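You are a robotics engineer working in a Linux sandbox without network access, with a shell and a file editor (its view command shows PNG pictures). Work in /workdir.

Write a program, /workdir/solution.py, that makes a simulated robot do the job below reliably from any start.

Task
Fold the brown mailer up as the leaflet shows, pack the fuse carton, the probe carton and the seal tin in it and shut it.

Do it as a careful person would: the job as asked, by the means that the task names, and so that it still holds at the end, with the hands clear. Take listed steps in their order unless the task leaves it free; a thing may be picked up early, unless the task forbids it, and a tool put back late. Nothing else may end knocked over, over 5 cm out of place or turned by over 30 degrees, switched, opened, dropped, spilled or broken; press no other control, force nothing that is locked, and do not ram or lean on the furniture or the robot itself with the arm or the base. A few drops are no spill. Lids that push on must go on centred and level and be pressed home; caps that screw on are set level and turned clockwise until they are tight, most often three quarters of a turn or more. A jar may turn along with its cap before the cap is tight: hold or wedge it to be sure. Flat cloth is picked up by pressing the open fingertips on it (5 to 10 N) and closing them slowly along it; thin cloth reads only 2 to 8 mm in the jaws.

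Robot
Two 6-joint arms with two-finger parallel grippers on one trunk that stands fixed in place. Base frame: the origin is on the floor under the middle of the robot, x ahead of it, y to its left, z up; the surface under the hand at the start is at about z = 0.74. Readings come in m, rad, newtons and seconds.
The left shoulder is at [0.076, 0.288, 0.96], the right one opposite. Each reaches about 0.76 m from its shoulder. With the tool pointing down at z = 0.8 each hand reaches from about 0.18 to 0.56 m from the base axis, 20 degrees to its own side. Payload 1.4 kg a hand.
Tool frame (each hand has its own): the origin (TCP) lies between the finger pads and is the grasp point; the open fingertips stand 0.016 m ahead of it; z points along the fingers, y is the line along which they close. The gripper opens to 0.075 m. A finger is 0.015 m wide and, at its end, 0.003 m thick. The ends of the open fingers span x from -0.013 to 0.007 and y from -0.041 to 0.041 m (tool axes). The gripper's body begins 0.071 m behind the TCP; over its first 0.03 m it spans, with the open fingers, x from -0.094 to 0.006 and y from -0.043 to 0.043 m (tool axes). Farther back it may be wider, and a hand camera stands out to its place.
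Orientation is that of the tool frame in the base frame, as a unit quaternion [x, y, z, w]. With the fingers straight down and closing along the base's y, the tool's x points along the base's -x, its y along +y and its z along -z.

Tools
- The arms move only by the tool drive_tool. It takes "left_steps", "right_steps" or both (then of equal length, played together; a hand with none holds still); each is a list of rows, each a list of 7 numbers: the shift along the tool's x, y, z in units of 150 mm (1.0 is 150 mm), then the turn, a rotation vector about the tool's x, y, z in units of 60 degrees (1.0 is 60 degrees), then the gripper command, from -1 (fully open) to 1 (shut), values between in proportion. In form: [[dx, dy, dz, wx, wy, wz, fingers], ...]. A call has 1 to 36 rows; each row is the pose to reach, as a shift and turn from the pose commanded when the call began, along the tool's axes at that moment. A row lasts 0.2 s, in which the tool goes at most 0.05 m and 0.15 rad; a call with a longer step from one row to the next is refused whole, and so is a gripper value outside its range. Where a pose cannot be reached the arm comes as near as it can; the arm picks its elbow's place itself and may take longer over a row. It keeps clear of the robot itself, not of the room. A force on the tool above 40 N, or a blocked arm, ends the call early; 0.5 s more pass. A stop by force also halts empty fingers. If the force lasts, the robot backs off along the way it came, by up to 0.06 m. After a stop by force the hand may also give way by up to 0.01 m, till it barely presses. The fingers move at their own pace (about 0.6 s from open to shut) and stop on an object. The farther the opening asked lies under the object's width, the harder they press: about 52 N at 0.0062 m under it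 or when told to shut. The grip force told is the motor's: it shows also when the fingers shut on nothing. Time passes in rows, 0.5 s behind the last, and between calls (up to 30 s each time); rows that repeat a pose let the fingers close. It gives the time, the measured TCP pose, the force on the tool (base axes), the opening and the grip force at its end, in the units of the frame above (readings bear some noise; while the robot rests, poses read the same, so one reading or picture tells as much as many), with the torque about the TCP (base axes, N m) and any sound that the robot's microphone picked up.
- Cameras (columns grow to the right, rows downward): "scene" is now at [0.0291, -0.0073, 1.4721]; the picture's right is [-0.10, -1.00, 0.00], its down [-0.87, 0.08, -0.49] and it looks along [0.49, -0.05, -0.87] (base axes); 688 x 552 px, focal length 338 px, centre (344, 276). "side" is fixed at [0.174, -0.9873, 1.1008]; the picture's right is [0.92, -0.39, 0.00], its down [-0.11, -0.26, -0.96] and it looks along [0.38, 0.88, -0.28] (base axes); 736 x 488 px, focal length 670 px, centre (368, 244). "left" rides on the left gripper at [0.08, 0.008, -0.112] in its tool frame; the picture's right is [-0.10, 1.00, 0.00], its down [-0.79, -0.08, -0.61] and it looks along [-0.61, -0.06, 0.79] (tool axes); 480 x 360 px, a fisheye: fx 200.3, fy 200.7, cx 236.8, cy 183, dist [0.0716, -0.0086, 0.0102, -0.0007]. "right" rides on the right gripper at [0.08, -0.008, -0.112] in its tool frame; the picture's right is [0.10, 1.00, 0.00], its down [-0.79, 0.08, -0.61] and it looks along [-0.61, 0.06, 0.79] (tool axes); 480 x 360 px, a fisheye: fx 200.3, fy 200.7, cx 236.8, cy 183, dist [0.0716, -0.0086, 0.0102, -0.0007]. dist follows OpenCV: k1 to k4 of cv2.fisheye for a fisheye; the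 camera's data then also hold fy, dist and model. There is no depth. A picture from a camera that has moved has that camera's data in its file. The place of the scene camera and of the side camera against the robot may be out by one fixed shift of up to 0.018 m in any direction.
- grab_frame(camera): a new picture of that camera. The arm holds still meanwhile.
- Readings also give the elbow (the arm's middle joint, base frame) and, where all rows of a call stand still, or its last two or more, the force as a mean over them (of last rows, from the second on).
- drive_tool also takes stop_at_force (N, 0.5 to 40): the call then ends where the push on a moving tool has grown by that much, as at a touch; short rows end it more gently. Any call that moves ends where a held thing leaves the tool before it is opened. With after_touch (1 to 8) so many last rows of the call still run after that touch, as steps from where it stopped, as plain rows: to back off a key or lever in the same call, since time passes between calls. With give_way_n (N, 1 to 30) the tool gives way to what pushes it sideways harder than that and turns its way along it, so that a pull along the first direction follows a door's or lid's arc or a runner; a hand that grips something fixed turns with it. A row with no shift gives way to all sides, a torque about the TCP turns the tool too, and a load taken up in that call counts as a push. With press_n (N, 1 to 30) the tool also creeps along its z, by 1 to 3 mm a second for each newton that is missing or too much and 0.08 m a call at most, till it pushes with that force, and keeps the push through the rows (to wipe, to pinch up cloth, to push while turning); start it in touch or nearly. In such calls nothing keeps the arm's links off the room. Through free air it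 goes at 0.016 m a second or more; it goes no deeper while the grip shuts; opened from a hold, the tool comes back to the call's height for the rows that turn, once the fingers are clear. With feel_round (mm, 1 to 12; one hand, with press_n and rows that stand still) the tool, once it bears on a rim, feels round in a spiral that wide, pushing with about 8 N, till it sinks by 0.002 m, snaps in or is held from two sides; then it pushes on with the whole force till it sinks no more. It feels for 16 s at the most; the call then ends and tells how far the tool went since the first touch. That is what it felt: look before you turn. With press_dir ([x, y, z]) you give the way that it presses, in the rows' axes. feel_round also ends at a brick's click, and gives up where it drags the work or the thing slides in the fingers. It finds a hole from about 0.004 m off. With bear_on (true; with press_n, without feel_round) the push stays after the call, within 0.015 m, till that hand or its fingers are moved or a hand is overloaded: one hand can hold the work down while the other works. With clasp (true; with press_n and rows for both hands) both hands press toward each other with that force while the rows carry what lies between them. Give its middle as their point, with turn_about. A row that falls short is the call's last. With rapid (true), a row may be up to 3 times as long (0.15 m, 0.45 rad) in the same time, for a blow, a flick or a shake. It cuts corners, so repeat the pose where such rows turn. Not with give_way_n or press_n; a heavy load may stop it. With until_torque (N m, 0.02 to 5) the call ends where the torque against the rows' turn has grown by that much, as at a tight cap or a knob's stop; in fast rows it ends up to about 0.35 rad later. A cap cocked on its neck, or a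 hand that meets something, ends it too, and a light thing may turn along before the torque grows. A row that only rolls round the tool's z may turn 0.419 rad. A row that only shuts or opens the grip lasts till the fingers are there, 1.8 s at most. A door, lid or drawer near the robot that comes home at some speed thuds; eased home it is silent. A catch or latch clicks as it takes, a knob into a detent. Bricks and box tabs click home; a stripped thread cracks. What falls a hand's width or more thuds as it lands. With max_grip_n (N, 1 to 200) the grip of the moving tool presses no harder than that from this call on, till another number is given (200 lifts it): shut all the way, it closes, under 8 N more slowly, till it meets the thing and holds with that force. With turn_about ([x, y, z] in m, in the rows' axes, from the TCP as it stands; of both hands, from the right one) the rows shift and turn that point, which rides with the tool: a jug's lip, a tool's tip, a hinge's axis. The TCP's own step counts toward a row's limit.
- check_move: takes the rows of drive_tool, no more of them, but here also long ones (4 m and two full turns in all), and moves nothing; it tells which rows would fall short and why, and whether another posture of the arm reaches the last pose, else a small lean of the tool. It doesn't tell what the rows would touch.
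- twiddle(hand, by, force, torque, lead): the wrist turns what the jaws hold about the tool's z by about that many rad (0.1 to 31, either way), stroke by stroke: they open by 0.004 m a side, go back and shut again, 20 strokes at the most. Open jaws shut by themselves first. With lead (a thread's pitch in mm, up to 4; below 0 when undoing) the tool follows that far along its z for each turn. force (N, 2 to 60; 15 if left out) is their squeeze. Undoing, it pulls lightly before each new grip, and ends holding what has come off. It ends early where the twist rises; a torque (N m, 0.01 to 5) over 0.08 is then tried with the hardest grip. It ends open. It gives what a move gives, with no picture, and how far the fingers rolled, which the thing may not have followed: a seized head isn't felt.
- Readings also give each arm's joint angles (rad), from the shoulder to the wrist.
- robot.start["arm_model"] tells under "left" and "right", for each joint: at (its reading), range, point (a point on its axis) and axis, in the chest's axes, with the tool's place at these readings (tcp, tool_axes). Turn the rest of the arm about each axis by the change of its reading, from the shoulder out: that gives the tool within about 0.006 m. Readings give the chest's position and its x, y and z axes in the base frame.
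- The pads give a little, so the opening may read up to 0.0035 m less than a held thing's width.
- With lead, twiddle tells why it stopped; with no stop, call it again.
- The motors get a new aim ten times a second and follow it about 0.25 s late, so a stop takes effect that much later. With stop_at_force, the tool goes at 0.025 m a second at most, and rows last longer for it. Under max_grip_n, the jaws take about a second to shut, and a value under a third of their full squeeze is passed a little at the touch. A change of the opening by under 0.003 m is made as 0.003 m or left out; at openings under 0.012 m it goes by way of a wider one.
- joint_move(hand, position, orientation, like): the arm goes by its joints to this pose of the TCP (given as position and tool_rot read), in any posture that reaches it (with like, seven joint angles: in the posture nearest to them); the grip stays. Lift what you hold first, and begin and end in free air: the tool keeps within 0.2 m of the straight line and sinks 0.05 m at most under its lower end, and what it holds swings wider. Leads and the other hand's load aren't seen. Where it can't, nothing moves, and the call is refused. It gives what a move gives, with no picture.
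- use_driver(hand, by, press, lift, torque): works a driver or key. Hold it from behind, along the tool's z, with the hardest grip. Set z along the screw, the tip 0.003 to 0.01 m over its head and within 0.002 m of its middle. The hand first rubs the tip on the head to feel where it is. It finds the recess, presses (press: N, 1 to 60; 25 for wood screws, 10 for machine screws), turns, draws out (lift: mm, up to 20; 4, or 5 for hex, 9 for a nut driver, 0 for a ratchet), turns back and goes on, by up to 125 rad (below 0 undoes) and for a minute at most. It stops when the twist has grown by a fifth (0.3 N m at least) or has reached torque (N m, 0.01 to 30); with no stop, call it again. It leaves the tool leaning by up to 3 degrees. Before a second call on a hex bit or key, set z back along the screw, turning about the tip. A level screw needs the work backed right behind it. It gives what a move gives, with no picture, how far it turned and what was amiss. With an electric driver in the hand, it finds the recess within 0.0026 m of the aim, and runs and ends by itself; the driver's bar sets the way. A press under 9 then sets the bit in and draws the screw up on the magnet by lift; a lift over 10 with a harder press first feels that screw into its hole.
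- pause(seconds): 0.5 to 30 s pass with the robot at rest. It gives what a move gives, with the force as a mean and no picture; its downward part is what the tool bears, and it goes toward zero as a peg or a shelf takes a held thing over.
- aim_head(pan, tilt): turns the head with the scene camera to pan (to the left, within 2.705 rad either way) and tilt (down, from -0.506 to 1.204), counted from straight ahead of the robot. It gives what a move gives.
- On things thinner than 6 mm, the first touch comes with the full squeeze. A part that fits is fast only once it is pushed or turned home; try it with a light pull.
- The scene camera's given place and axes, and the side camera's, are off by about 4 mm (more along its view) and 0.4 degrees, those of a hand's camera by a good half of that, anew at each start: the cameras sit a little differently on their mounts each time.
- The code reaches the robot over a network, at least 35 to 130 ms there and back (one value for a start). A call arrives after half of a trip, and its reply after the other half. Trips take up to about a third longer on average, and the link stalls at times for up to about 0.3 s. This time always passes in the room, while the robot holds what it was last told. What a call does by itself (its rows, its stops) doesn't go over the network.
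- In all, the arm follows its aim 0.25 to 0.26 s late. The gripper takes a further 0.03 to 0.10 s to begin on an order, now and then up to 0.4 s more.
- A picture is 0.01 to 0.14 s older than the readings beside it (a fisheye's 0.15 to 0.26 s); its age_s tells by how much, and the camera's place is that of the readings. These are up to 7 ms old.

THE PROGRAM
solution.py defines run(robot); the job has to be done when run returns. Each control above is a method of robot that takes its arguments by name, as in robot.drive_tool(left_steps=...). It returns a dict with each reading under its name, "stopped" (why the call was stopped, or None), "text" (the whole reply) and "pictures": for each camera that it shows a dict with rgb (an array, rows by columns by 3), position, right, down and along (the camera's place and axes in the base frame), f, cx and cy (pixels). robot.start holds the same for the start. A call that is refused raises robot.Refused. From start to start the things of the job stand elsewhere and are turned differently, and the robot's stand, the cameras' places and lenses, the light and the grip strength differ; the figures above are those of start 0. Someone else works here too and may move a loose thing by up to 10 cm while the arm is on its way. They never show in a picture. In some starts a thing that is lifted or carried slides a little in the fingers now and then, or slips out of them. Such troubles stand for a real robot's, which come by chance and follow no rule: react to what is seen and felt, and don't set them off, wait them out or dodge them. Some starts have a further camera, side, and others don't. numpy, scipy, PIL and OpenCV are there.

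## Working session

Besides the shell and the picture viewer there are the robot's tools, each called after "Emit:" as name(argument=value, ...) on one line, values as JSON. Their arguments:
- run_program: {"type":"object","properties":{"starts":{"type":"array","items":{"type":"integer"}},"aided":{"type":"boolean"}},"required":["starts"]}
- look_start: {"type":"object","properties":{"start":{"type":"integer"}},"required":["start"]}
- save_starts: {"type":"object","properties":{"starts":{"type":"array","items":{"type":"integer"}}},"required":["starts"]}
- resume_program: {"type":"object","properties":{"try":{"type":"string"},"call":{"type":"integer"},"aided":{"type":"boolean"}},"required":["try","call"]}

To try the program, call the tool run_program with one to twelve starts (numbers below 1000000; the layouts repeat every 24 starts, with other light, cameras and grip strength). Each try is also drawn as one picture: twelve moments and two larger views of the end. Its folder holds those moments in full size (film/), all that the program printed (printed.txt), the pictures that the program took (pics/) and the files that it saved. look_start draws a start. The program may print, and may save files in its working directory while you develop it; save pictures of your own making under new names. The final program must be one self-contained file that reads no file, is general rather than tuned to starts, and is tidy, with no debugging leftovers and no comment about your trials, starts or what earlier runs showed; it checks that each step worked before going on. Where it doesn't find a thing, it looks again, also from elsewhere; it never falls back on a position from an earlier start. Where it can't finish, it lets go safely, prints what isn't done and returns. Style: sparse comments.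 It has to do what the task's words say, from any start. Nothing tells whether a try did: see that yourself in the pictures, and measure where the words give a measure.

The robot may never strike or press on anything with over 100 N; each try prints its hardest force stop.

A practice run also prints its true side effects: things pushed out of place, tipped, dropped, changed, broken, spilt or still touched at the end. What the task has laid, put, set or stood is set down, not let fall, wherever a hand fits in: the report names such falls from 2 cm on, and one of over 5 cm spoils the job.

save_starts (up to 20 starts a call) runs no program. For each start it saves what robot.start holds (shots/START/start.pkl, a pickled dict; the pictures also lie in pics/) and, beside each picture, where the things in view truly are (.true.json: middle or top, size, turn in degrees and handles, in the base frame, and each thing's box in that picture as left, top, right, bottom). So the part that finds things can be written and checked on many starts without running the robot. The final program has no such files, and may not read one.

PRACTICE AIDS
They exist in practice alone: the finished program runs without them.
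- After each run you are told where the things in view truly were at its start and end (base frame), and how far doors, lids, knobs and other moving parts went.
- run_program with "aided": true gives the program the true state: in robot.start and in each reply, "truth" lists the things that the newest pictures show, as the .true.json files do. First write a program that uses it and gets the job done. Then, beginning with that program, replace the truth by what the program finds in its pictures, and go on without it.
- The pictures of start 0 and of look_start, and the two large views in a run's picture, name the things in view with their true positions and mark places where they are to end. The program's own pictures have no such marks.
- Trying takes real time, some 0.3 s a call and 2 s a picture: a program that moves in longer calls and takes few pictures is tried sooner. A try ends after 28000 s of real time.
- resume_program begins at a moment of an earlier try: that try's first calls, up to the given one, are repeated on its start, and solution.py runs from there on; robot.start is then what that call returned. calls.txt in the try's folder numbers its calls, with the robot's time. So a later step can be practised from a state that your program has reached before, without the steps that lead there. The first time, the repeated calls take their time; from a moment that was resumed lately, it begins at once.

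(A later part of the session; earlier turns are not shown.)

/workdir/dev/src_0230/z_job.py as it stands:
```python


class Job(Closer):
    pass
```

```bash
cd /workdir; cat dev/src/z_job.py
```

```text
PIVOT = vec(0, 55, 0)
BLANK = np.vstack([ring for _, ring in RIMS.values()])
WORK_ZONE = block((200, 600), (-365, 330), [BENCH])


class Job(Packer):
    """The job, step by step; each step is checked in pictures and repeated where it fell short."""

    station = None

    def step(self, what, act, check, tries=3):
        left = 3 * tries
        while left > 0:
            try:
                self.keep_station()
                act()
            except Moved:
                left -= 1
                continue
            except Failed as trouble:
                print(f"Trying to {what}: {trouble}.")
                self.park()
            left -= 3
            self.note(what)
            try:
                done = check()
            except Failed:
                self.park()
                done = check()
            if done:
                return
        raise Failed(f"could not {what}")

    def shows(self, arm, crease, least, low, high, **more):
        return self.look("scene", arm.name, scan={crease: (low, high)}, **more).angles[crease] >= least

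    def from_side(self, arm, **more):
        """Looks at the mailer with a hand's camera from that hand's side."""
        self.free(arm)
        self.travel(arm, aim_at(self.box.at(-arm.side * 200, -20, 160), *self.axes(arm.side, (10, 40, 190)), OPEN))
        return self.look("scene", arm.name, **more)

    def survey(self):
        self.park()
        for pan in (0.0, 0.35, -0.35, 0.0):
            self.rig.take(self.robot.aim_head(pan=pan, tilt=1.05))
            pic = self.eyes.picture("scene")
            self.box = self.box or find_blank([pic])
            self.stand = find_stand(pic) if self.stand is None else self.stand
            if self.box and self.stand is not None:
                break
        else:
            raise Failed("could not find the blank and the leaflet's stand")
        if pan:
            self.rig.take(self.robot.aim_head(pan=0.0, tilt=1.05))
        self.look(shift=20)
        self.calibrate(6)
        self.park()
        self.look()
        pic = self.pics[0]
        self.stand = next(T for T in (find_stand(pic), self.stand) if T is not None)
        near, left = find_bench(pic)
        self.limits = (near, near + 560), (apply(self.stand, BOARD[0] * EX)[1] - 40, left)
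        self.standing = stand_balls(self.stand)
        for item in self.items:
            self.seek(item)

    def clearance(self, T, things):
        """How far the flat blank keeps from things and from the robot, and its middle from the bench's near edge."""
        rim, low = apply(T, BLANK), things[things[:, 2] < BENCH + 15]
        return min(apart(balls(rim, 0), low), rim[:, 0].min() - 85, apply(T, PIVOT)[0] - self.limits[0][0] - 45)

    def first_station(self):
        return max((flat_pose(385, y, 180) for y in range(37, 120, 10)), key=lambda T: min(self.clearance(T, self.standing), 28))

    def course(self, goal, things):
        """Poses that take the flat blank to a goal, clear of things and within easy reach (A* on a lattice)."""
        def placed(cell):
            R = rot(EZ, yaw_of(goal) + 7.5 * cell[2])
            return pose(apply(goal, PIVOT) + 15 * vec(*cell[:2], 0) - R @ PIVOT, R)

        def length(cell):
            return hypot(15 * cell[0], 15 * cell[1], 25 * cell[2])

        x, y, _ = (apply(self.box.T, PIVOT) - apply(goal, PIVOT)) / 15
        queue, ways = [(0, 0, (round(x), round(y), round(wrap(yaw_of(self.box.T) - yaw_of(goal)) / 7.5)), None)], {None: []}
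        while (0, 0, 0) not in ways:
            _, cost, cell, before = heappop(queue)
            if cell in ways:
                continue
            T = placed(cell)
            ways[cell] = ways[before] + [T]
            toll = 1 + (max(0, 45 - self.clearance(T, things)) / 12) ** 2 + (hypot(*apply(T, PIVOT)[:2] - (380, 30)) / 130) ** 2
            for move in product((-1, 0, 1), repeat=3):
                after, total = (cell[0] + move[0], cell[1] + move[1], (cell[2] + move[2] + 24) % 48 - 24), cost + toll * length(move)
                if after not in ways:
                    heappush(queue, (total + length(after), total, after, cell))
        return ways[0, 0, 0]

    def clear_bench(self):
        """Sets the items aside that lie where the blank will pass or the hands will work."""
        swept = [apply(T, 1.12 * BLANK) for T in self.course(self.first_station(), self.standing)]
        zone = ConvexHull(np.vstack([WORK_ZONE] + swept)[:, :2]).equations

        def clear(item):
            return (item.corners()[:, :2] @ zone[:, :2].T + zone[:, 2]).max(1).min() > 0

        def seen_clear(item):
            self.park()
            self.seek(item)
            return clear(item)

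        for item in sorted(self.items, key=lambda item: item.T[0, 3]):
            if not clear(item):
                self.step(f"set the {item.name} aside", lambda: self.set_aside(self.known(item), zone), partial(seen_clear, item), 5)

    def known(self, item):
        if item.T is None:
            self.seek(item)
        return item

    def slide_toward(self, goal):
        """One leg of the way on which the mailer, still mostly flat, is slid to a pose."""
        start, things, (left, right) = self.box.T, self.fixtures, self.rig.arms.values()
        flat = self.box.angles["back"] < 20
        course = self.course(goal, things) if flat else swing(start, goal, PIVOT)
        shifts = [apply(T, PIVOT) - apply(start, PIVOT) for T in course]
        last = next((i for i, T in enumerate(course) if np.linalg.norm(shifts[i]) > 200 or gap(start, T)[1] > 62), len(course)) - 1
        picks = sorted({last * k // 4 for k in (4, 3, 2)}, reverse=True)
        legs = [(i, course[i], [left, right]) for i in picks]
        legs += [(i, pose(shifts[i]) @ start, arms) for i in picks for arms in ([left, right], [left], [right])]
        for i, end, arms in legs + [(last // 4, course[last // 4], [left, right])]:
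            poses = swing(start, end, PIVOT)
            need = min([18] + [self.clearance(T, things) - 4 for T in [start] + course[:i + 1]])
            if max(gap(start, end)) < 2 or flat and min(self.clearance(T, things) for T in poses) < need:
                continue
            if self.slide(poses, arms):
                return
        raise Failed("no place on the card suits the fingers")

    def bring(self, goal, near=14.0):
        """Moves the mailer to a pose by the means that suit its state."""
        def there():
            shift, turn = gap(self.box.T, goal)
            return max(shift, 3.5 * turn) < near + 4 * max(len(legs) - 4, 0)

        def leg():
            legs.append(self.box.T)
            if self.box.angles["front"] > 55:
                self.hold_wall(self.rig.right if self.box.angles["outer-"] < 80 < self.box.angles["outer+"] else self.rig.left, 0, goal)
            else:
                self.slide_toward(goal)

        def seen_there():
            self.park()
            self.look(shift=20)
            return there()

        self.station, legs = None, []
        if not there():
            self.step("move the mailer", leg, seen_there, 10)
        self.station = goal

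    def keep_station(self):
        if self.station is not None and self.box.angles["lid"] < 30:
            shift, turn = gap(self.box.T, self.station)
            if shift > 35 or turn > 12:
                self.park()
                self.bring(self.station)

    def raise_back(self):
        """With the lid to the right: starts the front wall and the tuck flap, and folds the back wall up."""
        left, right = self.rig.arms.values()

        def start_front():
            self.hold(right, -25, -15, self.axes(-1, (-80, 50, 180)), 16)
            self.pry(left, "front", (-25, -129.3), {"front": 52}, 10, self.axes(-1, (90, 9, 180), (90, -5, 180)))

        def start_tuck():
            self.hold(left, 0, 195, self.axes(-1, (110, 55, 200)), 14)
            self.pry(right, "tuck", (0, TUCK_END), {"tuck": 46}, 10, self.axes(-1, (-90, 9, 180), (-90, -5, 180)))

        def lift_back():
            self.hold(left, 0, 20, self.axes(-1, (80, 50, 180)), 14)
            angles = np.linspace(self.box.angles["back"], 85, 12)
            way = self.get_under(right, "back", "tuck", (0, TUCK_END - 18), angles, self.axes(-1, (-90, 50, 180)), {"lid": 7})
            self.fold_along(right, way, angles, "back", 0)

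        def crease_back():
            self.hold(left, 0, -48, self.axes(-1, (73, 65, 173)), 16, self.box.but({"back": LIMIT, "front": 0}))
            keys = self.axes(-1, (-87, 73, -170), (-90, 45, 180), (-49, 26, -173))
            self.crease(right, "back", "lid", (0, 200), keys, 20, bent={"lid": self.box.angles["lid"] + 5})
            self.withdraw(left, self.box.dir(0, -25, 25))
            self.park(left)

        flaps = {"lid": 4, "tuck": 4}
        self.step("start the front wall", start_front, partial(self.shows, left, "front", 11, 0, 40), 4)
        self.step("start the tuck flap", start_tuck, partial(self.shows, right, "tuck", 11, 0, 30), 4)
        self.step("lift the back wall", lift_back, partial(self.shows, right, "back", 20, 0, 60, loose=flaps))
        self.step("fold the back wall", crease_back, partial(self.shows, right, "back", 68, 20, 100, loose=flaps))

    def turn_to_front(self):
        goal = flat_pose(440, 0, -90)

        def turned():
            self.park()
            return gap(self.look(shift=20, loose={"back": 4, "lid": 3, "front": 3}).T, goal)[1] < 25

        self.station = None
        self.step("turn the mailer", lambda: self.lead_by_tuck(self.rig.right, pose(-6 * EX) @ goal), turned, 2)
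        self.bring(goal, 22.0)

    def raise_front(self):
        left, right = self.rig.arms.values()

        def crease_front():
            self.hold(left, 0, 26, self.axes(1, (16, 31, 167)), 14, *[self.box.but({"front": a}) for a in (105, 120, 138)])
            angles = np.linspace(self.box.angles["front"], 138, 12)
            keys = self.axes(1, (97, 35, -37), (130, 65, -46), (169, 69, 36))
            self.fold_along(right, self.get_under(right, "front", "front", (69, -116), angles, keys), angles, "front", 20)

        self.step("fold the front wall", crease_front, partial(self.shows, right, "front", 55, 0, 81, loose={"back": 4}))

    def fold_ears(self, arm):
        m = -arm.side

        def fold(wall, ear):
            self.hold(self.rig.other(arm), -m * 15, 0, self.axes(m, (2, 40, 181)), 12)
            if wall == "front":
                y, end, keys = -84, 128, self.axes(m, (170, 60, -56), (158, 57, -76), (169, 40, -90))
            else:
                y, end, keys = 84, LIMIT, self.axes(m, (167, 59, -87), (131, 38, -102), (108, 29, -113))
            self.crease(arm, ear, ear, (m * 140, y), keys, 5, end, {wall: self.box.angles[wall] + 2}, 0.7)

        def folded(ear):
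            return self.from_side(arm, scan={ear: (0, 100)}, loose={"front": 3, "back": 3}).angles[ear] >= 55

        for wall in ("front", "back"):
            ear = wall + "_ear" + SIDE[m]
            self.step(f"fold the {arm.name} {wall} ear", partial(fold, wall, ear), partial(folded, ear))

    def roll_side(self, arm):
        m, other = -arm.side, self.rig.other(arm)
        outer, top, inner = list(rolled(m))[:3]
        clicks = self.rig.clicks

        def hold_floor():
            self.hold(other, -m * 15, 0, self.axes(m, (12, 37, 175)), 15, self.box, self.box.but({outer: 100, inner: 80}))

        def start():
            hold_floor()
            self.pry(arm, inner, (m * EDGE_X, 0), {inner: 46}, 9, self.axes(m, (110, 25, -90), (90, 30, -90)))

        def lift():
            hold_floor()
            angles = np.r_[np.linspace(self.box.angles[outer], 88, 10), 90, 90, 90]
            bent, widths = {inner: 11, top: np.r_[[20] * 10, 32, 44, 56]}, np.r_[[36] * 9, 32, 24, 12, 4]
            keys = self.axes(m, (168, 53, -94), (161, 50, -96), (148, 48, -103), (150, 64, -100))
            self.fold_along(arm, self.get_under(arm, outer, inner, (m * 222, 0), angles, keys, bent, widths), angles, outer, 3)
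            self.box = self.box.but({top: 26, inner: 5})

        def lifted():
            guesses = [{outer: a, top: 26 if a > 25 else 8} for a in range(0, 61, 4)]
            return self.look("scene", arm.name, guesses=guesses, loose={outer: 4, top: 2}).angles[outer] >= 30

        def unknowns():
            folds = ((26, 5), (38, 30), (40, 62), (53, 42), (53, 62))
            guesses = [{outer: 88, top: 72, inner: 105}] + [{outer: a, top: b, inner: c} for a in (35, 43, 51, 59) for b, c in folds]
            return dict(guesses=guesses, loose={outer: 5, top: 3, inner: 8, "front": 4, "back": 4})

        def roll():
            self.free(other)
            if self.box.angles["outer" + SIDE[-m]] > 80:
                self.hold_wall(other, -m)
            else:
                for wall in WALLS:
                    self.right_wall(other, -m, wall, 0.1)
                self.hold(other, -m * 55, 0, self.axes(m, (30, 20, 180)), 13)
            if self.from_side(arm, **unknowns()).angles[outer] > 80:
                above = self.astride(arm, m, 36.0)
                self.approach(arm, above, 55 * EZ - 30 * above.T[:3, 2])
            elif not self.roll_in(arm, m):
                raise Failed("the wall stuck")
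            self.seat(arm, m)

        def locked():
            self.park()
            if self.rig.clicks >= clicks + 2:
                self.box = self.box.but(rolled(m) | {"front": 88, "back": 88})
                return self.look()
            if self.box.angles[outer] > 80:
                self.box = self.box.but(dict(zip(rolled(m), (51, 45, 62, 81, 81))))
            self.look(**unknowns())
            return False

        self.step(f"start the {arm.name} side", start, partial(self.shows, arm, inner, 8, 0, 40, loose={outer: 3}), 7)
        self.step(f"lift the {arm.name} side", lift, lifted)
        self.step(f"roll the {arm.name} side in", roll, locked, 4)

    def fill(self):
        def seen_packed(item):
            self.park()
            self.look()
            self.seek(item)
            return item.packed

        self.bring(flat_pose(390, 0, -90))
        for item, places in zip(self.items, ((-38, -46), (13, -8), (55, 48))):
            self.seek(item)
            self.step(f"pack the {item.name}", lambda: self.pack(self.known(item), *places), partial(seen_packed, item), 5)

    def shut(self):
        left, right = self.rig.arms.values()

        def fold_wing(arm):
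            m = -arm.side
            self.hold_wall(self.rig.other(arm), 0)
            self.look("scene", self.rig.other(arm).name)
            self.fold_wing(arm, m, self.axes(m, (175, 59, -105), (166, 65, -84), (132, 75, -78)))

        def square(wing):
            self.park()
            return self.look(scan={wing: (0, 120)}, loose={"lid": 6, "tuck": 4, wing: 6}).angles[wing] >= 90

        def tuck_in():
            self.park(right)
            if self.box.angles["lid"] < 33:
                self.lower_lid(left, self.axes(-1, (180, 45, -90)), 76)
                self.look("scene", "left", scan={"lid": (0, 60)}, loose={"tuck": 8})
            self.back_up(left, self.axes(1, (-15, 52, 180)))
            self.tuck_in(right)

        def tucked():
            if left.engaged:
                self.withdraw(left)
            guesses = [{"lid": a, "tuck": b} for a, b in ((20, 60), (32, 60), (42, 60), (50, 68), (60, 105), (70, 102), (80, 96))]
            angle = self.from_side(left, guesses=guesses, loose={"lid": 8, "tuck": 8}).angles["tuck"]
            self.park(left)
            return angle > 85

        def closed():
            self.park()
            self.look()
            angle = self.from_side(left, scan={"lid": (30, 92)}).angles["lid"]
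            self.park()
            return angle > 84

        for arm in (right, left):
            self.step(f"fold the {arm.name} wing", partial(fold_wing, arm), partial(square, "wing" + SIDE[-arm.side]))
        self.step("fold the tuck flap", lambda: self.fold_tuck(left, self.axes(-1, (180, 45, -90))),
                  partial(self.shows, left, "tuck", 48, 10, 80, loose={"lid": 8}))
        self.step("tuck the flap in", tuck_in, tucked, 4)
        self.step("press the lid shut", lambda: self.press_shut(right, self.axes(1, (140, 35, -40)), 10), closed)

    def stages(self):
        left, right = self.rig.arms.values()
        return [
            ("finding the things", self.survey),
            ("making room", self.clear_bench),
            ("placing the blank", lambda: self.bring(self.first_station())),
            ("calibrating", lambda: self.calibrate(3)),
            ("the back wall", self.raise_back),
            ("turning the mailer", self.turn_to_front),
            ("the front wall", self.raise_front),
            ("the right ears", lambda: self.fold_ears(right)),
            ("the left ears", lambda: self.fold_ears(left)),
            ("the right side", lambda: self.roll_side(right)),
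            ("the left side", lambda: self.roll_side(left)),
            ("packing", self.fill),
            ("shutting the lid", self.shut),
        ]


def run(robot):
    job = Job(robot)
    stages = job.stages()
    try:
        while stages:
            stages[0][1]()
            stages.pop(0)
        print("The mailer is folded, packed and shut.")
    except (Failed, robot.Refused) as trouble:
        print(f"Stopped: {trouble}. Not done: {', '.join(name for name, _ in stages)}.")
        try:
            job.park()
        except (Failed, robot.Refused):
            print("The hands could not be taken back.")
```

```bash
cd /workdir; cat dev/src/e_motion.py; cat dev/src/b_card.py
```

```text
STIFFNESS = 1000 * vec(75, 75, 75, 12, 11.5, 10.5)
FRICTION = np.radians([0.15, 0.42, 0.38, 0.33, 0.28, 0.25])
FLEX = np.radians([0.06, 0.06, 0.06, 0.3, 0.3, 0.3]) / 1000
MASSES, USUAL_WEIGHT = vec(1.2, 0.9, 0.45, 0.4, 0.9), vec(0, 9300, 5100, 400, 0, 0)
TIP = vec(-3, 0, 16)
OPEN = 75.0
ROW = 0.2


class Failed(Exception):
    pass


class Moved(Failed):
    """The thing that a hand was making for is no longer where it was."""


class Aim:
    """Where a tool should truly be, its opening, and the force it should exert at a point of it."""

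    def __init__(self, T, width, force=(0, 0, 0), point=TIP, torque=(0, 0, 0)):
        self.T, self.width = T, width
        self.force, self.point, self.torque = vec(*force), vec(*point), vec(*torque)

    def but(self, **changes):
        return Aim(**(vars(self) | changes))

    def shifted(self, by):
        return self.but(T=pose(by) @ self.T)

    def spot(self):
        return apply(self.T, self.point)

    def toward(self, other, t):
        R = blend(self.T, other.T, t)[:3, :3]
        a, b = apply(self.T, other.point), other.spot()
        mixed = {k: (1 - t) * vars(self)[k] + t * vars(other)[k] for k in ("width", "force", "point", "torque")}
        return Aim(pose(a + t * (b - a) - R @ other.point, R), **mixed)


def aim_at(place, R, width, point=TIP, force=(0, 0, 0)):
    return Aim(pose(place - R @ vec(*point), R), width, force, point)


class Arm:
    """One arm, with what separates its readings and commands from where it truly is."""

    def __init__(self, name, start):
        self.name = name
        self.chain = Chain(start["arm_model"][name], start["chest position"])
        self.side = self.chain.side
        self.offset, self.lead = np.zeros(6), np.zeros(6)
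        self.read(start)
        self.commanded = self.chain.fk(self.read_q)
        self.aim, self.unsure = Aim(self.T, self.width), False
        self.engaged, self.cargo = False, None
        self.mount = inv(self.commanded) @ Picture(name, start["pictures"][name]).T

    def read(self, reply):
        def value(key):
            return np.array(reply.get(f"{self.name}_mean {key}", reply[f"{self.name}_{key}"]))

        self.read_q = self.chain.ik(pose(1000 * value("position"), Rotation.from_quat(value("tool_rot")).as_matrix()))
        if self.read_q is None:
            self.read_q = value("joint angles")[Chain.USED]
        self.width, self.squeeze = 1000 * float(value("width")), float(value("gripper_force"))
        self.felt = np.r_[value("force"), 1000 * value("torque")]

    def error(self, q, load):
        T, points, dirs = self.chain.links(q)
        centres = np.vstack([(points[1:3] + points[2:4]) / 2, points[4:], apply(T, (-35, 0, -90))])
        moments = MASSES * (centres - points[:, None]).transpose(2, 0, 1) * np.triu(np.ones((6, 5)), -1)
        weight = 9.81 * (dirs[:, 1] * moments[0].sum(1) - dirs[:, 0] * moments[1].sum(1))
        return self.offset + FLEX * (weight - USUAL_WEIGHT - load)

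    def load(self):
        """The joint torques with which the arm pushes on things."""
        q = self.chain.ik(self.commanded)
        return np.zeros(6) if q is None else STIFFNESS * (q - self.lead - self.read_q)

    @property
    def q(self):
        return self.read_q + self.error(self.read_q, self.load())

    @property
    def T(self):
        return self.chain.fk(self.q)

    def spot(self, point=None):
        return apply(self.T, self.aim.point if point is None else point)

    def push(self):
        """The force that the fingertips exert."""
        J = self.chain.jacobian(self.q, self.aim.point)[1][:3]
        return np.linalg.lstsq(J.T / FRICTION[:, None] / STIFFNESS[:, None], self.load() / FRICTION / STIFFNESS, None)[0]

    def reaches(self, aim):
        q = self.chain.ik(aim.T)
        return q is not None and self.chain.slack(q) > 1

    def shape(self):
        return Shape(self.chain, self.q, self.width)

    def resync(self):
        load = -self.chain.jacobian(self.read_q)[1].T @ self.felt
        self.commanded, self.lead = self.chain.fk(self.read_q + load / STIFFNESS), np.zeros(6)
        self.aim, self.unsure = Aim(self.T, self.aim.width, point=self.aim.point), True

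    def commands(self, aims):
        """For each aim, the lead that overcomes the joints' friction and the pose to command."""
        out, lead, before = [], self.lead, self.chain.ik(self.aim.T)
        for aim in aims:
            q = self.chain.ik(aim.T)
            if q is None:
                raise Failed(f"a place is out of the {self.name} arm's reach")
            if before is not None:
                lead = np.clip(lead + 1.5 * (q - before), -FRICTION, FRICTION)
            load = self.chain.jacobian(q, aim.point)[1].T @ np.r_[aim.force, aim.torque]
            before, q = q, q - self.error(q, load) + load / STIFFNESS + lead
            out.append((aim, lead, self.chain.fk(np.clip(q, self.chain.low + 0.01, self.chain.high - 0.01))))
        return out

    def timed(self, way, speed, spin):
        """The aims from the present one on, the share of the time at which each is due, and the rows needed."""
        aims = [self.aim] + list(way)
        cost = [0.0]
        for a, b in zip(aims, aims[1:]):
            d, turn = gap(a.T, b.T)
            push = np.linalg.norm(a.force - b.force)
            cost.append(cost[-1] + max(d / speed, turn / spin, push / 12, abs(a.width - b.width) / 120, 0.01) / ROW)
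        return aims, np.array(cost) / cost[-1], cost[-1]


def along(aims, marks, t):
    i = int(np.clip(np.searchsorted(marks, t) - 1, 0, len(aims) - 2))
    return aims[i].toward(aims[i + 1], (t - marks[i]) / (marks[i + 1] - marks[i]))


def find_path(start, goal, free, low, high):
    """Joint postures from start to goal with free straight ways between them (RRT-Connect)."""
    weight = vec(450, 450, 300, 260, 200, 130)
    rng = np.random.default_rng(0)

    def advance(a, b):
        n = 1 + int(np.linalg.norm((b - a) * weight) / 14)
        for i in range(1, n + 1):
            if not free(a + (b - a) * i / n):
                return a + (b - a) * max(i - 2, 0) / n, False
        return b, True

    if advance(start, goal)[1]:
        return [start, goal]
    trees = [([start], [None]), ([goal], [None])]

    def grow(tree, q):
        i = int(np.argmin(np.linalg.norm((np.array(tree[0]) - q) * weight, axis=1)))
        end, arrived = advance(tree[0][i], q)
        tree[0].append(end)
        tree[1].append(i)
        return end, arrived

    def branch(tree, i):
        return [] if i is None else branch(tree, tree[1][i]) + [tree[0][i]]

    for k in range(400):
        spread = vec(0.5, 0.35, 0.35, 0.5, 0.5, 0.6) * (0.5 + k / 200)
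        q = start + (goal - start) * rng.random() + spread * (rng.standard_normal(6) - vec(0, 0.7, 0.3, 0, 0, 0))
        end, _ = grow(trees[k % 2], np.clip(q, low, high))
        if grow(trees[1 - k % 2], end)[1]:
            break
    else:
        return None
    path = branch(trees[0], len(trees[0][0]) - 1) + branch(trees[1], len(trees[1][0]) - 1)[-2::-1]
    for _ in range(25):
        if len(path) < 3:
            break
        i, j = np.sort(rng.choice(len(path) - 1, 2, replace=False))
        a, b = (path[k] + (path[k + 1] - path[k]) * rng.random() for k in (i, j))
        if advance(a, b)[1]:
            path = path[:i + 1] + [a, b] + path[j + 1:]
    return path


class Rig:
    """Moves the two arms."""

    def __init__(self, robot):
        self.robot = robot
        self.arms = {name: Arm(name, robot.start) for name in HANDS}
        self.left, self.right = self.arms.values()
        self.clicks, self.recovering = 0, False

    def other(self, arm):
        return self.right if arm is self.left else self.left

    def take(self, reply):
        self.clicks += sum(line.count("click") for line in reply["text"].splitlines() if line.startswith("heard"))
        for arm in self.arms.values():
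            arm.read(reply)
        return reply

    def move(self, ways, speed=150.0, spin=36.0, still=1, resume=2, **options):
        """Leads each arm through its aims; tells whether the move ran to its end."""
        timed = {arm: arm.timed(way, speed, spin) for arm, way in ways.items()}
        pace = np.ones(int(np.ceil(max(rows for _, _, rows in timed.values()))))
        times = np.cumsum(np.r_[0.4, pace, 0.4, 0.15] if speed > 60 else pace)
        plan = {}
        for arm, (aims, marks, _) in timed.items():
            shares = times / times[-1]
            if len(aims) > 2 and len(ways) > 1:
                shares = np.interp(shares, np.linspace(0, 1, len(marks)), marks)
            plan[arm] = arm.commands([along(aims, marks, t) for t in shares])
            plan[arm] += plan[arm][-1:] * still
        return self.play(plan, resume, options)

    def play(self, plan, resume, options):
        """Sends planned commands, and takes them up again where card that left the jaws has ended a call."""
        last, steps = {arm: arm.commanded for arm in plan}, {arm: [] for arm in plan}
        for row in zip(*plan.values()):
            jumps = [gap(last[arm], T) for arm, (_, _, T) in zip(plan, row)]
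            n = max(int(max(d / 48, turn / 8.3)) + 1 for d, turn in jumps)
            for arm, (aim, lead, T) in zip(plan, row):
                steps[arm] += [(aim, lead, blend(last[arm], T, (k + 1) / n)) for k in range(n)]
                last[arm] = T
        total = max(map(len, steps.values()))
        for part in np.array_split(np.arange(total), int(np.ceil(total / 36))):
            text = self.drive({arm: [steps[arm][i] for i in part] for arm in plan}, options)
            if text is None:
                continue
            self.recover(plan)
            slipped = re.search(r"stopped in row (\d+).*held thing", text)
            if not (slipped and resume):
                return False
            first = part[0] + min(max(int(slipped[1]) - 2, 0), len(part) - 1)
            return self.play({arm: own[first:] for arm, own in steps.items()}, resume - 1, options)
        return True

    def drive(self, steps, options):
        """One call of the arms; gives the reply's text if it fell short."""
        rows = {}
        for arm, own in steps.items():
            relative = [(inv(arm.commanded) @ T, aim.width) for aim, _, T in own]
            rows[arm.name + "_steps"] = [
                [*map(float, T[:3, 3] / 150), *map(float, logm(T[:3, :3]) * 3 / np.pi),
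                 float(np.clip(1 - 2 * width / OPEN, -1, 1))] for T, width in relative]
            arm.aim, arm.lead, arm.commanded = own[-1]
        reply = self.take(self.robot.drive_tool(**rows, **options))
        return reply["text"] if reply["stopped"] or "out of reach" in reply["text"] else None

    def recover(self, moving):
        """A call that falls short resets both arms' commands, so a hand that was pressing has to press anew."""
        self.take(self.robot.pause(seconds=0.8))
        for arm in self.arms.values():
            aim = arm.aim
            arm.resync()
            if arm not in moving and np.linalg.norm(aim.force) > 1 and not self.recovering:
                self.recovering = True
                self.move({arm: [aim.shifted((arm.spot() - aim.spot()) * (1, 1, 0))]}, speed=40)
                self.recovering = False

    def settle(self, arm):
        """Makes the robot's commanded pose exactly the one that is kept here, in free air."""
        turn = Rotation.from_matrix(arm.commanded[:3, :3]).as_quat()
        try:
            self.take(self.robot.joint_move(hand=arm.name, position=(arm.commanded[:3, 3] / 1000).tolist(),
                                            orientation=turn.tolist(), like=np.insert(arm.read_q, 2, 0).tolist()))
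            arm.unsure = False
        except self.robot.Refused:
            pass

    def route(self, arm, goal, things, margin=15.0):
        """Aims that lead to the goal clear of the furniture, the other arm and the given sets of balls."""
        chain, width = arm.chain, max(arm.width, goal.width)
        groups = things + [self.other(arm).shape().balls() + (0, 0, 0, 15)]

        def room(q):
            shape = Shape(chain, q, width)
            least = vec(shape.from_furniture(), *map(shape.from_balls, groups))
            if arm.cargo is None:
                return least
            cargo = balls(apply(shape.T, arm.cargo[:, :3]), arm.cargo[0, 3])
            return np.minimum(least, [(cargo[:, 2] - cargo[:, 3]).min() - BENCH] + [apart(cargo, group) for group in groups])

        start, end = chain.ik(arm.aim.T), chain.ik(goal.T)
        if start is None or end is None or chain.slack(end) < 0:
            return None
        ends = [(chain.fk(q), np.minimum(room(q), margin) - 1.5) for q in (start, end)]

        def free(q):
            T = chain.fk(q)
            need = np.minimum(*[least + 0.15 * gap(T, near)[0] for near, least in ends])
            return np.all(room(q) > np.minimum(need, margin))

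        low, high = chain.low + 0.06, chain.high - 0.06
        low[[2, 4]], high[4] = (0.55, 0.3), np.pi - 0.3
        path = find_path(start, end, free, low, high)
        if path is None:
            return None
        postures = [a + (b - a) * t for a, b in zip(path, path[1:])
                    for t in np.linspace(0, 1, 2 + int(np.abs(b - a).max() / 0.03))[1:]]
        widths = np.linspace(arm.aim.width, goal.width, len(postures) + 1)[1:]
        return [Aim(chain.fk(q), w) for q, w in zip(postures[:-1], widths)] + [goal]

    def travel(self, arm, goal, things, margin=15.0):
        for _ in range(3):
            way = self.route(arm, goal, things, margin) or self.route(arm, goal, things, margin / 3)
            if way is None:
                break
            if self.move({arm: way}, speed=220, spin=40):
                if arm.unsure:
                    self.settle(arm)
                return
        raise Failed(f"the {arm.name} arm finds no free way")


# The mailer's frame: origin under the middle of its floor, x toward its right wall, y toward its lid.
HALF = 1.5
FLOOR_X, FLOOR_Y, WALL = 98.4, 61.5, 68.0
EAR_X, LID_X, LID_Y, TUCK_Y = 95.0, 87.0, 129.4, 249.1
TOP_X, INNER_X, EDGE_X, TUCK_END = 166.4, 173.2, 240.2, 313.0
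SIDE = {1: "+", -1: "-"}


def both_sides(half):
    return half + [(-x, y) for x, y in half[::-1]]


def make_panels():
    """name: (parent, point on the crease, outward direction, outline)"""
    notch = [(10, -129.3), (8.7, -124.3), (5, -120.6), (1, -119.4)]
    tuck = [(83, TUCK_Y), (83, 295), (81, 303), (76, 309.5), (67, TUCK_END)]
    panels = {
        "floor": (None, (0, 0), (0, 0), both_sides([(FLOOR_X, -FLOOR_Y), (FLOOR_X, FLOOR_Y)])),
        "front": ("floor", (0, -FLOOR_Y), (0, -1), both_sides([(EAR_X, -FLOOR_Y), (EAR_X, -129.3)] + notch)),
        "back": ("floor", (0, FLOOR_Y), (0, 1), both_sides([(EAR_X, FLOOR_Y), (EAR_X, LID_Y)])),
        "lid": ("back", (0, LID_Y), (0, 1), both_sides([(LID_X, LID_Y), (LID_X, TUCK_Y)])),
        "tuck": ("lid", (0, TUCK_Y), (0, 1), both_sides(tuck)),
    }
    ear = [(EAR_X, 64.5), (149, 64.5), (153, 68), (153, 113), (131, 125.5), (EAR_X, 128)]
    wing = [(LID_X, 132), (100, 136), (115, 145), (135, 166), (147, 187), (147, 225), (LID_X, 244)]
    outer = [(FLOOR_X, -62.5), (TOP_X, -62.5), (TOP_X, 62.5), (FLOOR_X, 62.5)]
    top = [(TOP_X, -58.5), (INNER_X, -58.5), (INNER_X, 58.5), (TOP_X, 58.5)]
    inner = [(INNER_X, 58.5), (EDGE_X, 56), (EDGE_X, 44), (242.7, 43), (242.7, 21), (EDGE_X, 20)]
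    inner = inner + [(x, -y) for x, y in inner[::-1]]
    for s, tag in ((1, "+"), (-1, "-")):
        for name, parent, x, outline in (
            ("front_ear", "front", EAR_X, [(x, -y) for x, y in ear]),
            ("back_ear", "back", EAR_X, ear),
            ("wing", "lid", LID_X, wing),
            ("outer", "floor", FLOOR_X, outer),
            ("top", "outer" + tag, TOP_X, top),
            ("inner", "top" + tag, INNER_X, inner),
        ):
            panels[name + tag] = (parent, (s * x, 0), (s, 0), [(s * u, v) for u, v in outline])
    return panels


PANELS = make_panels()
CREASES = [name for name in PANELS if name != "floor"]


def crease_line(name):
    _, point, out, _ = PANELS[name]
    return vec(*point, HALF), cross(vec(*out, 0), EZ)


def crease_length(name):
    return np.ptp(np.array(PANELS[name][3]) @ crease_line(name)[1][:2])


def lineage(name):
    return [] if name == "floor" else lineage(PANELS[name][0]) + [name]


def offspring(name):
    return [other for other in CREASES if name in lineage(other)]


class Mailer:
    """Where the mailer is and how far each crease is folded."""

    def __init__(self, T, angles=None):
        self.T = T.copy()
        self.angles = dict.fromkeys(CREASES, 0.0) | (angles or {})

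    def but(self, angles=None, T=None):
        return Mailer(self.T if T is None else T, self.angles | (angles or {}))

    def frames(self):
        frames = {"floor": self.T}
        for name in CREASES:
            frames[name] = frames[PANELS[name][0]] @ turn_about(*crease_line(name), self.angles[name])
        return frames

    def at(self, x, y, z=0.0):
        return apply(self.T, (x, y, z))

    def on(self, panel, x, y, z=0.0):
        """Where a point of the flat blank is now."""
        return apply(self.frames()[panel], (x, y, z))

    def dir(self, x, y, z=0.0):
        return self.T[:3, :3] @ vec(x, y, z)


def make_rims(step):
    """Points along each panel's rim with their tangents and outward normals, in the flat blank."""
    rims = {}
    for name, (_, _, _, outline) in PANELS.items():
        outline = np.array(outline, float)
        if cv2.contourArea(outline.astype(np.float32), True) < 0:
            outline = outline[::-1]
        rows = []
        for a, b in zip(outline, np.roll(outline, -1, axis=0)):
            length = np.linalg.norm(b - a)
            n, t = int(round(length / step)), (b - a) / length
            rows += [[*(a + (b - a) * (i + 0.5) / n), HALF, *t, 0, t[1], -t[0], 0] for i in range(n)]
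        ring = resample(outline, 12)
        rims[name] = (np.array(rows), np.column_stack([ring, np.full(len(ring), HALF)]))
    return rims


RIMS = make_rims(5.0)
```

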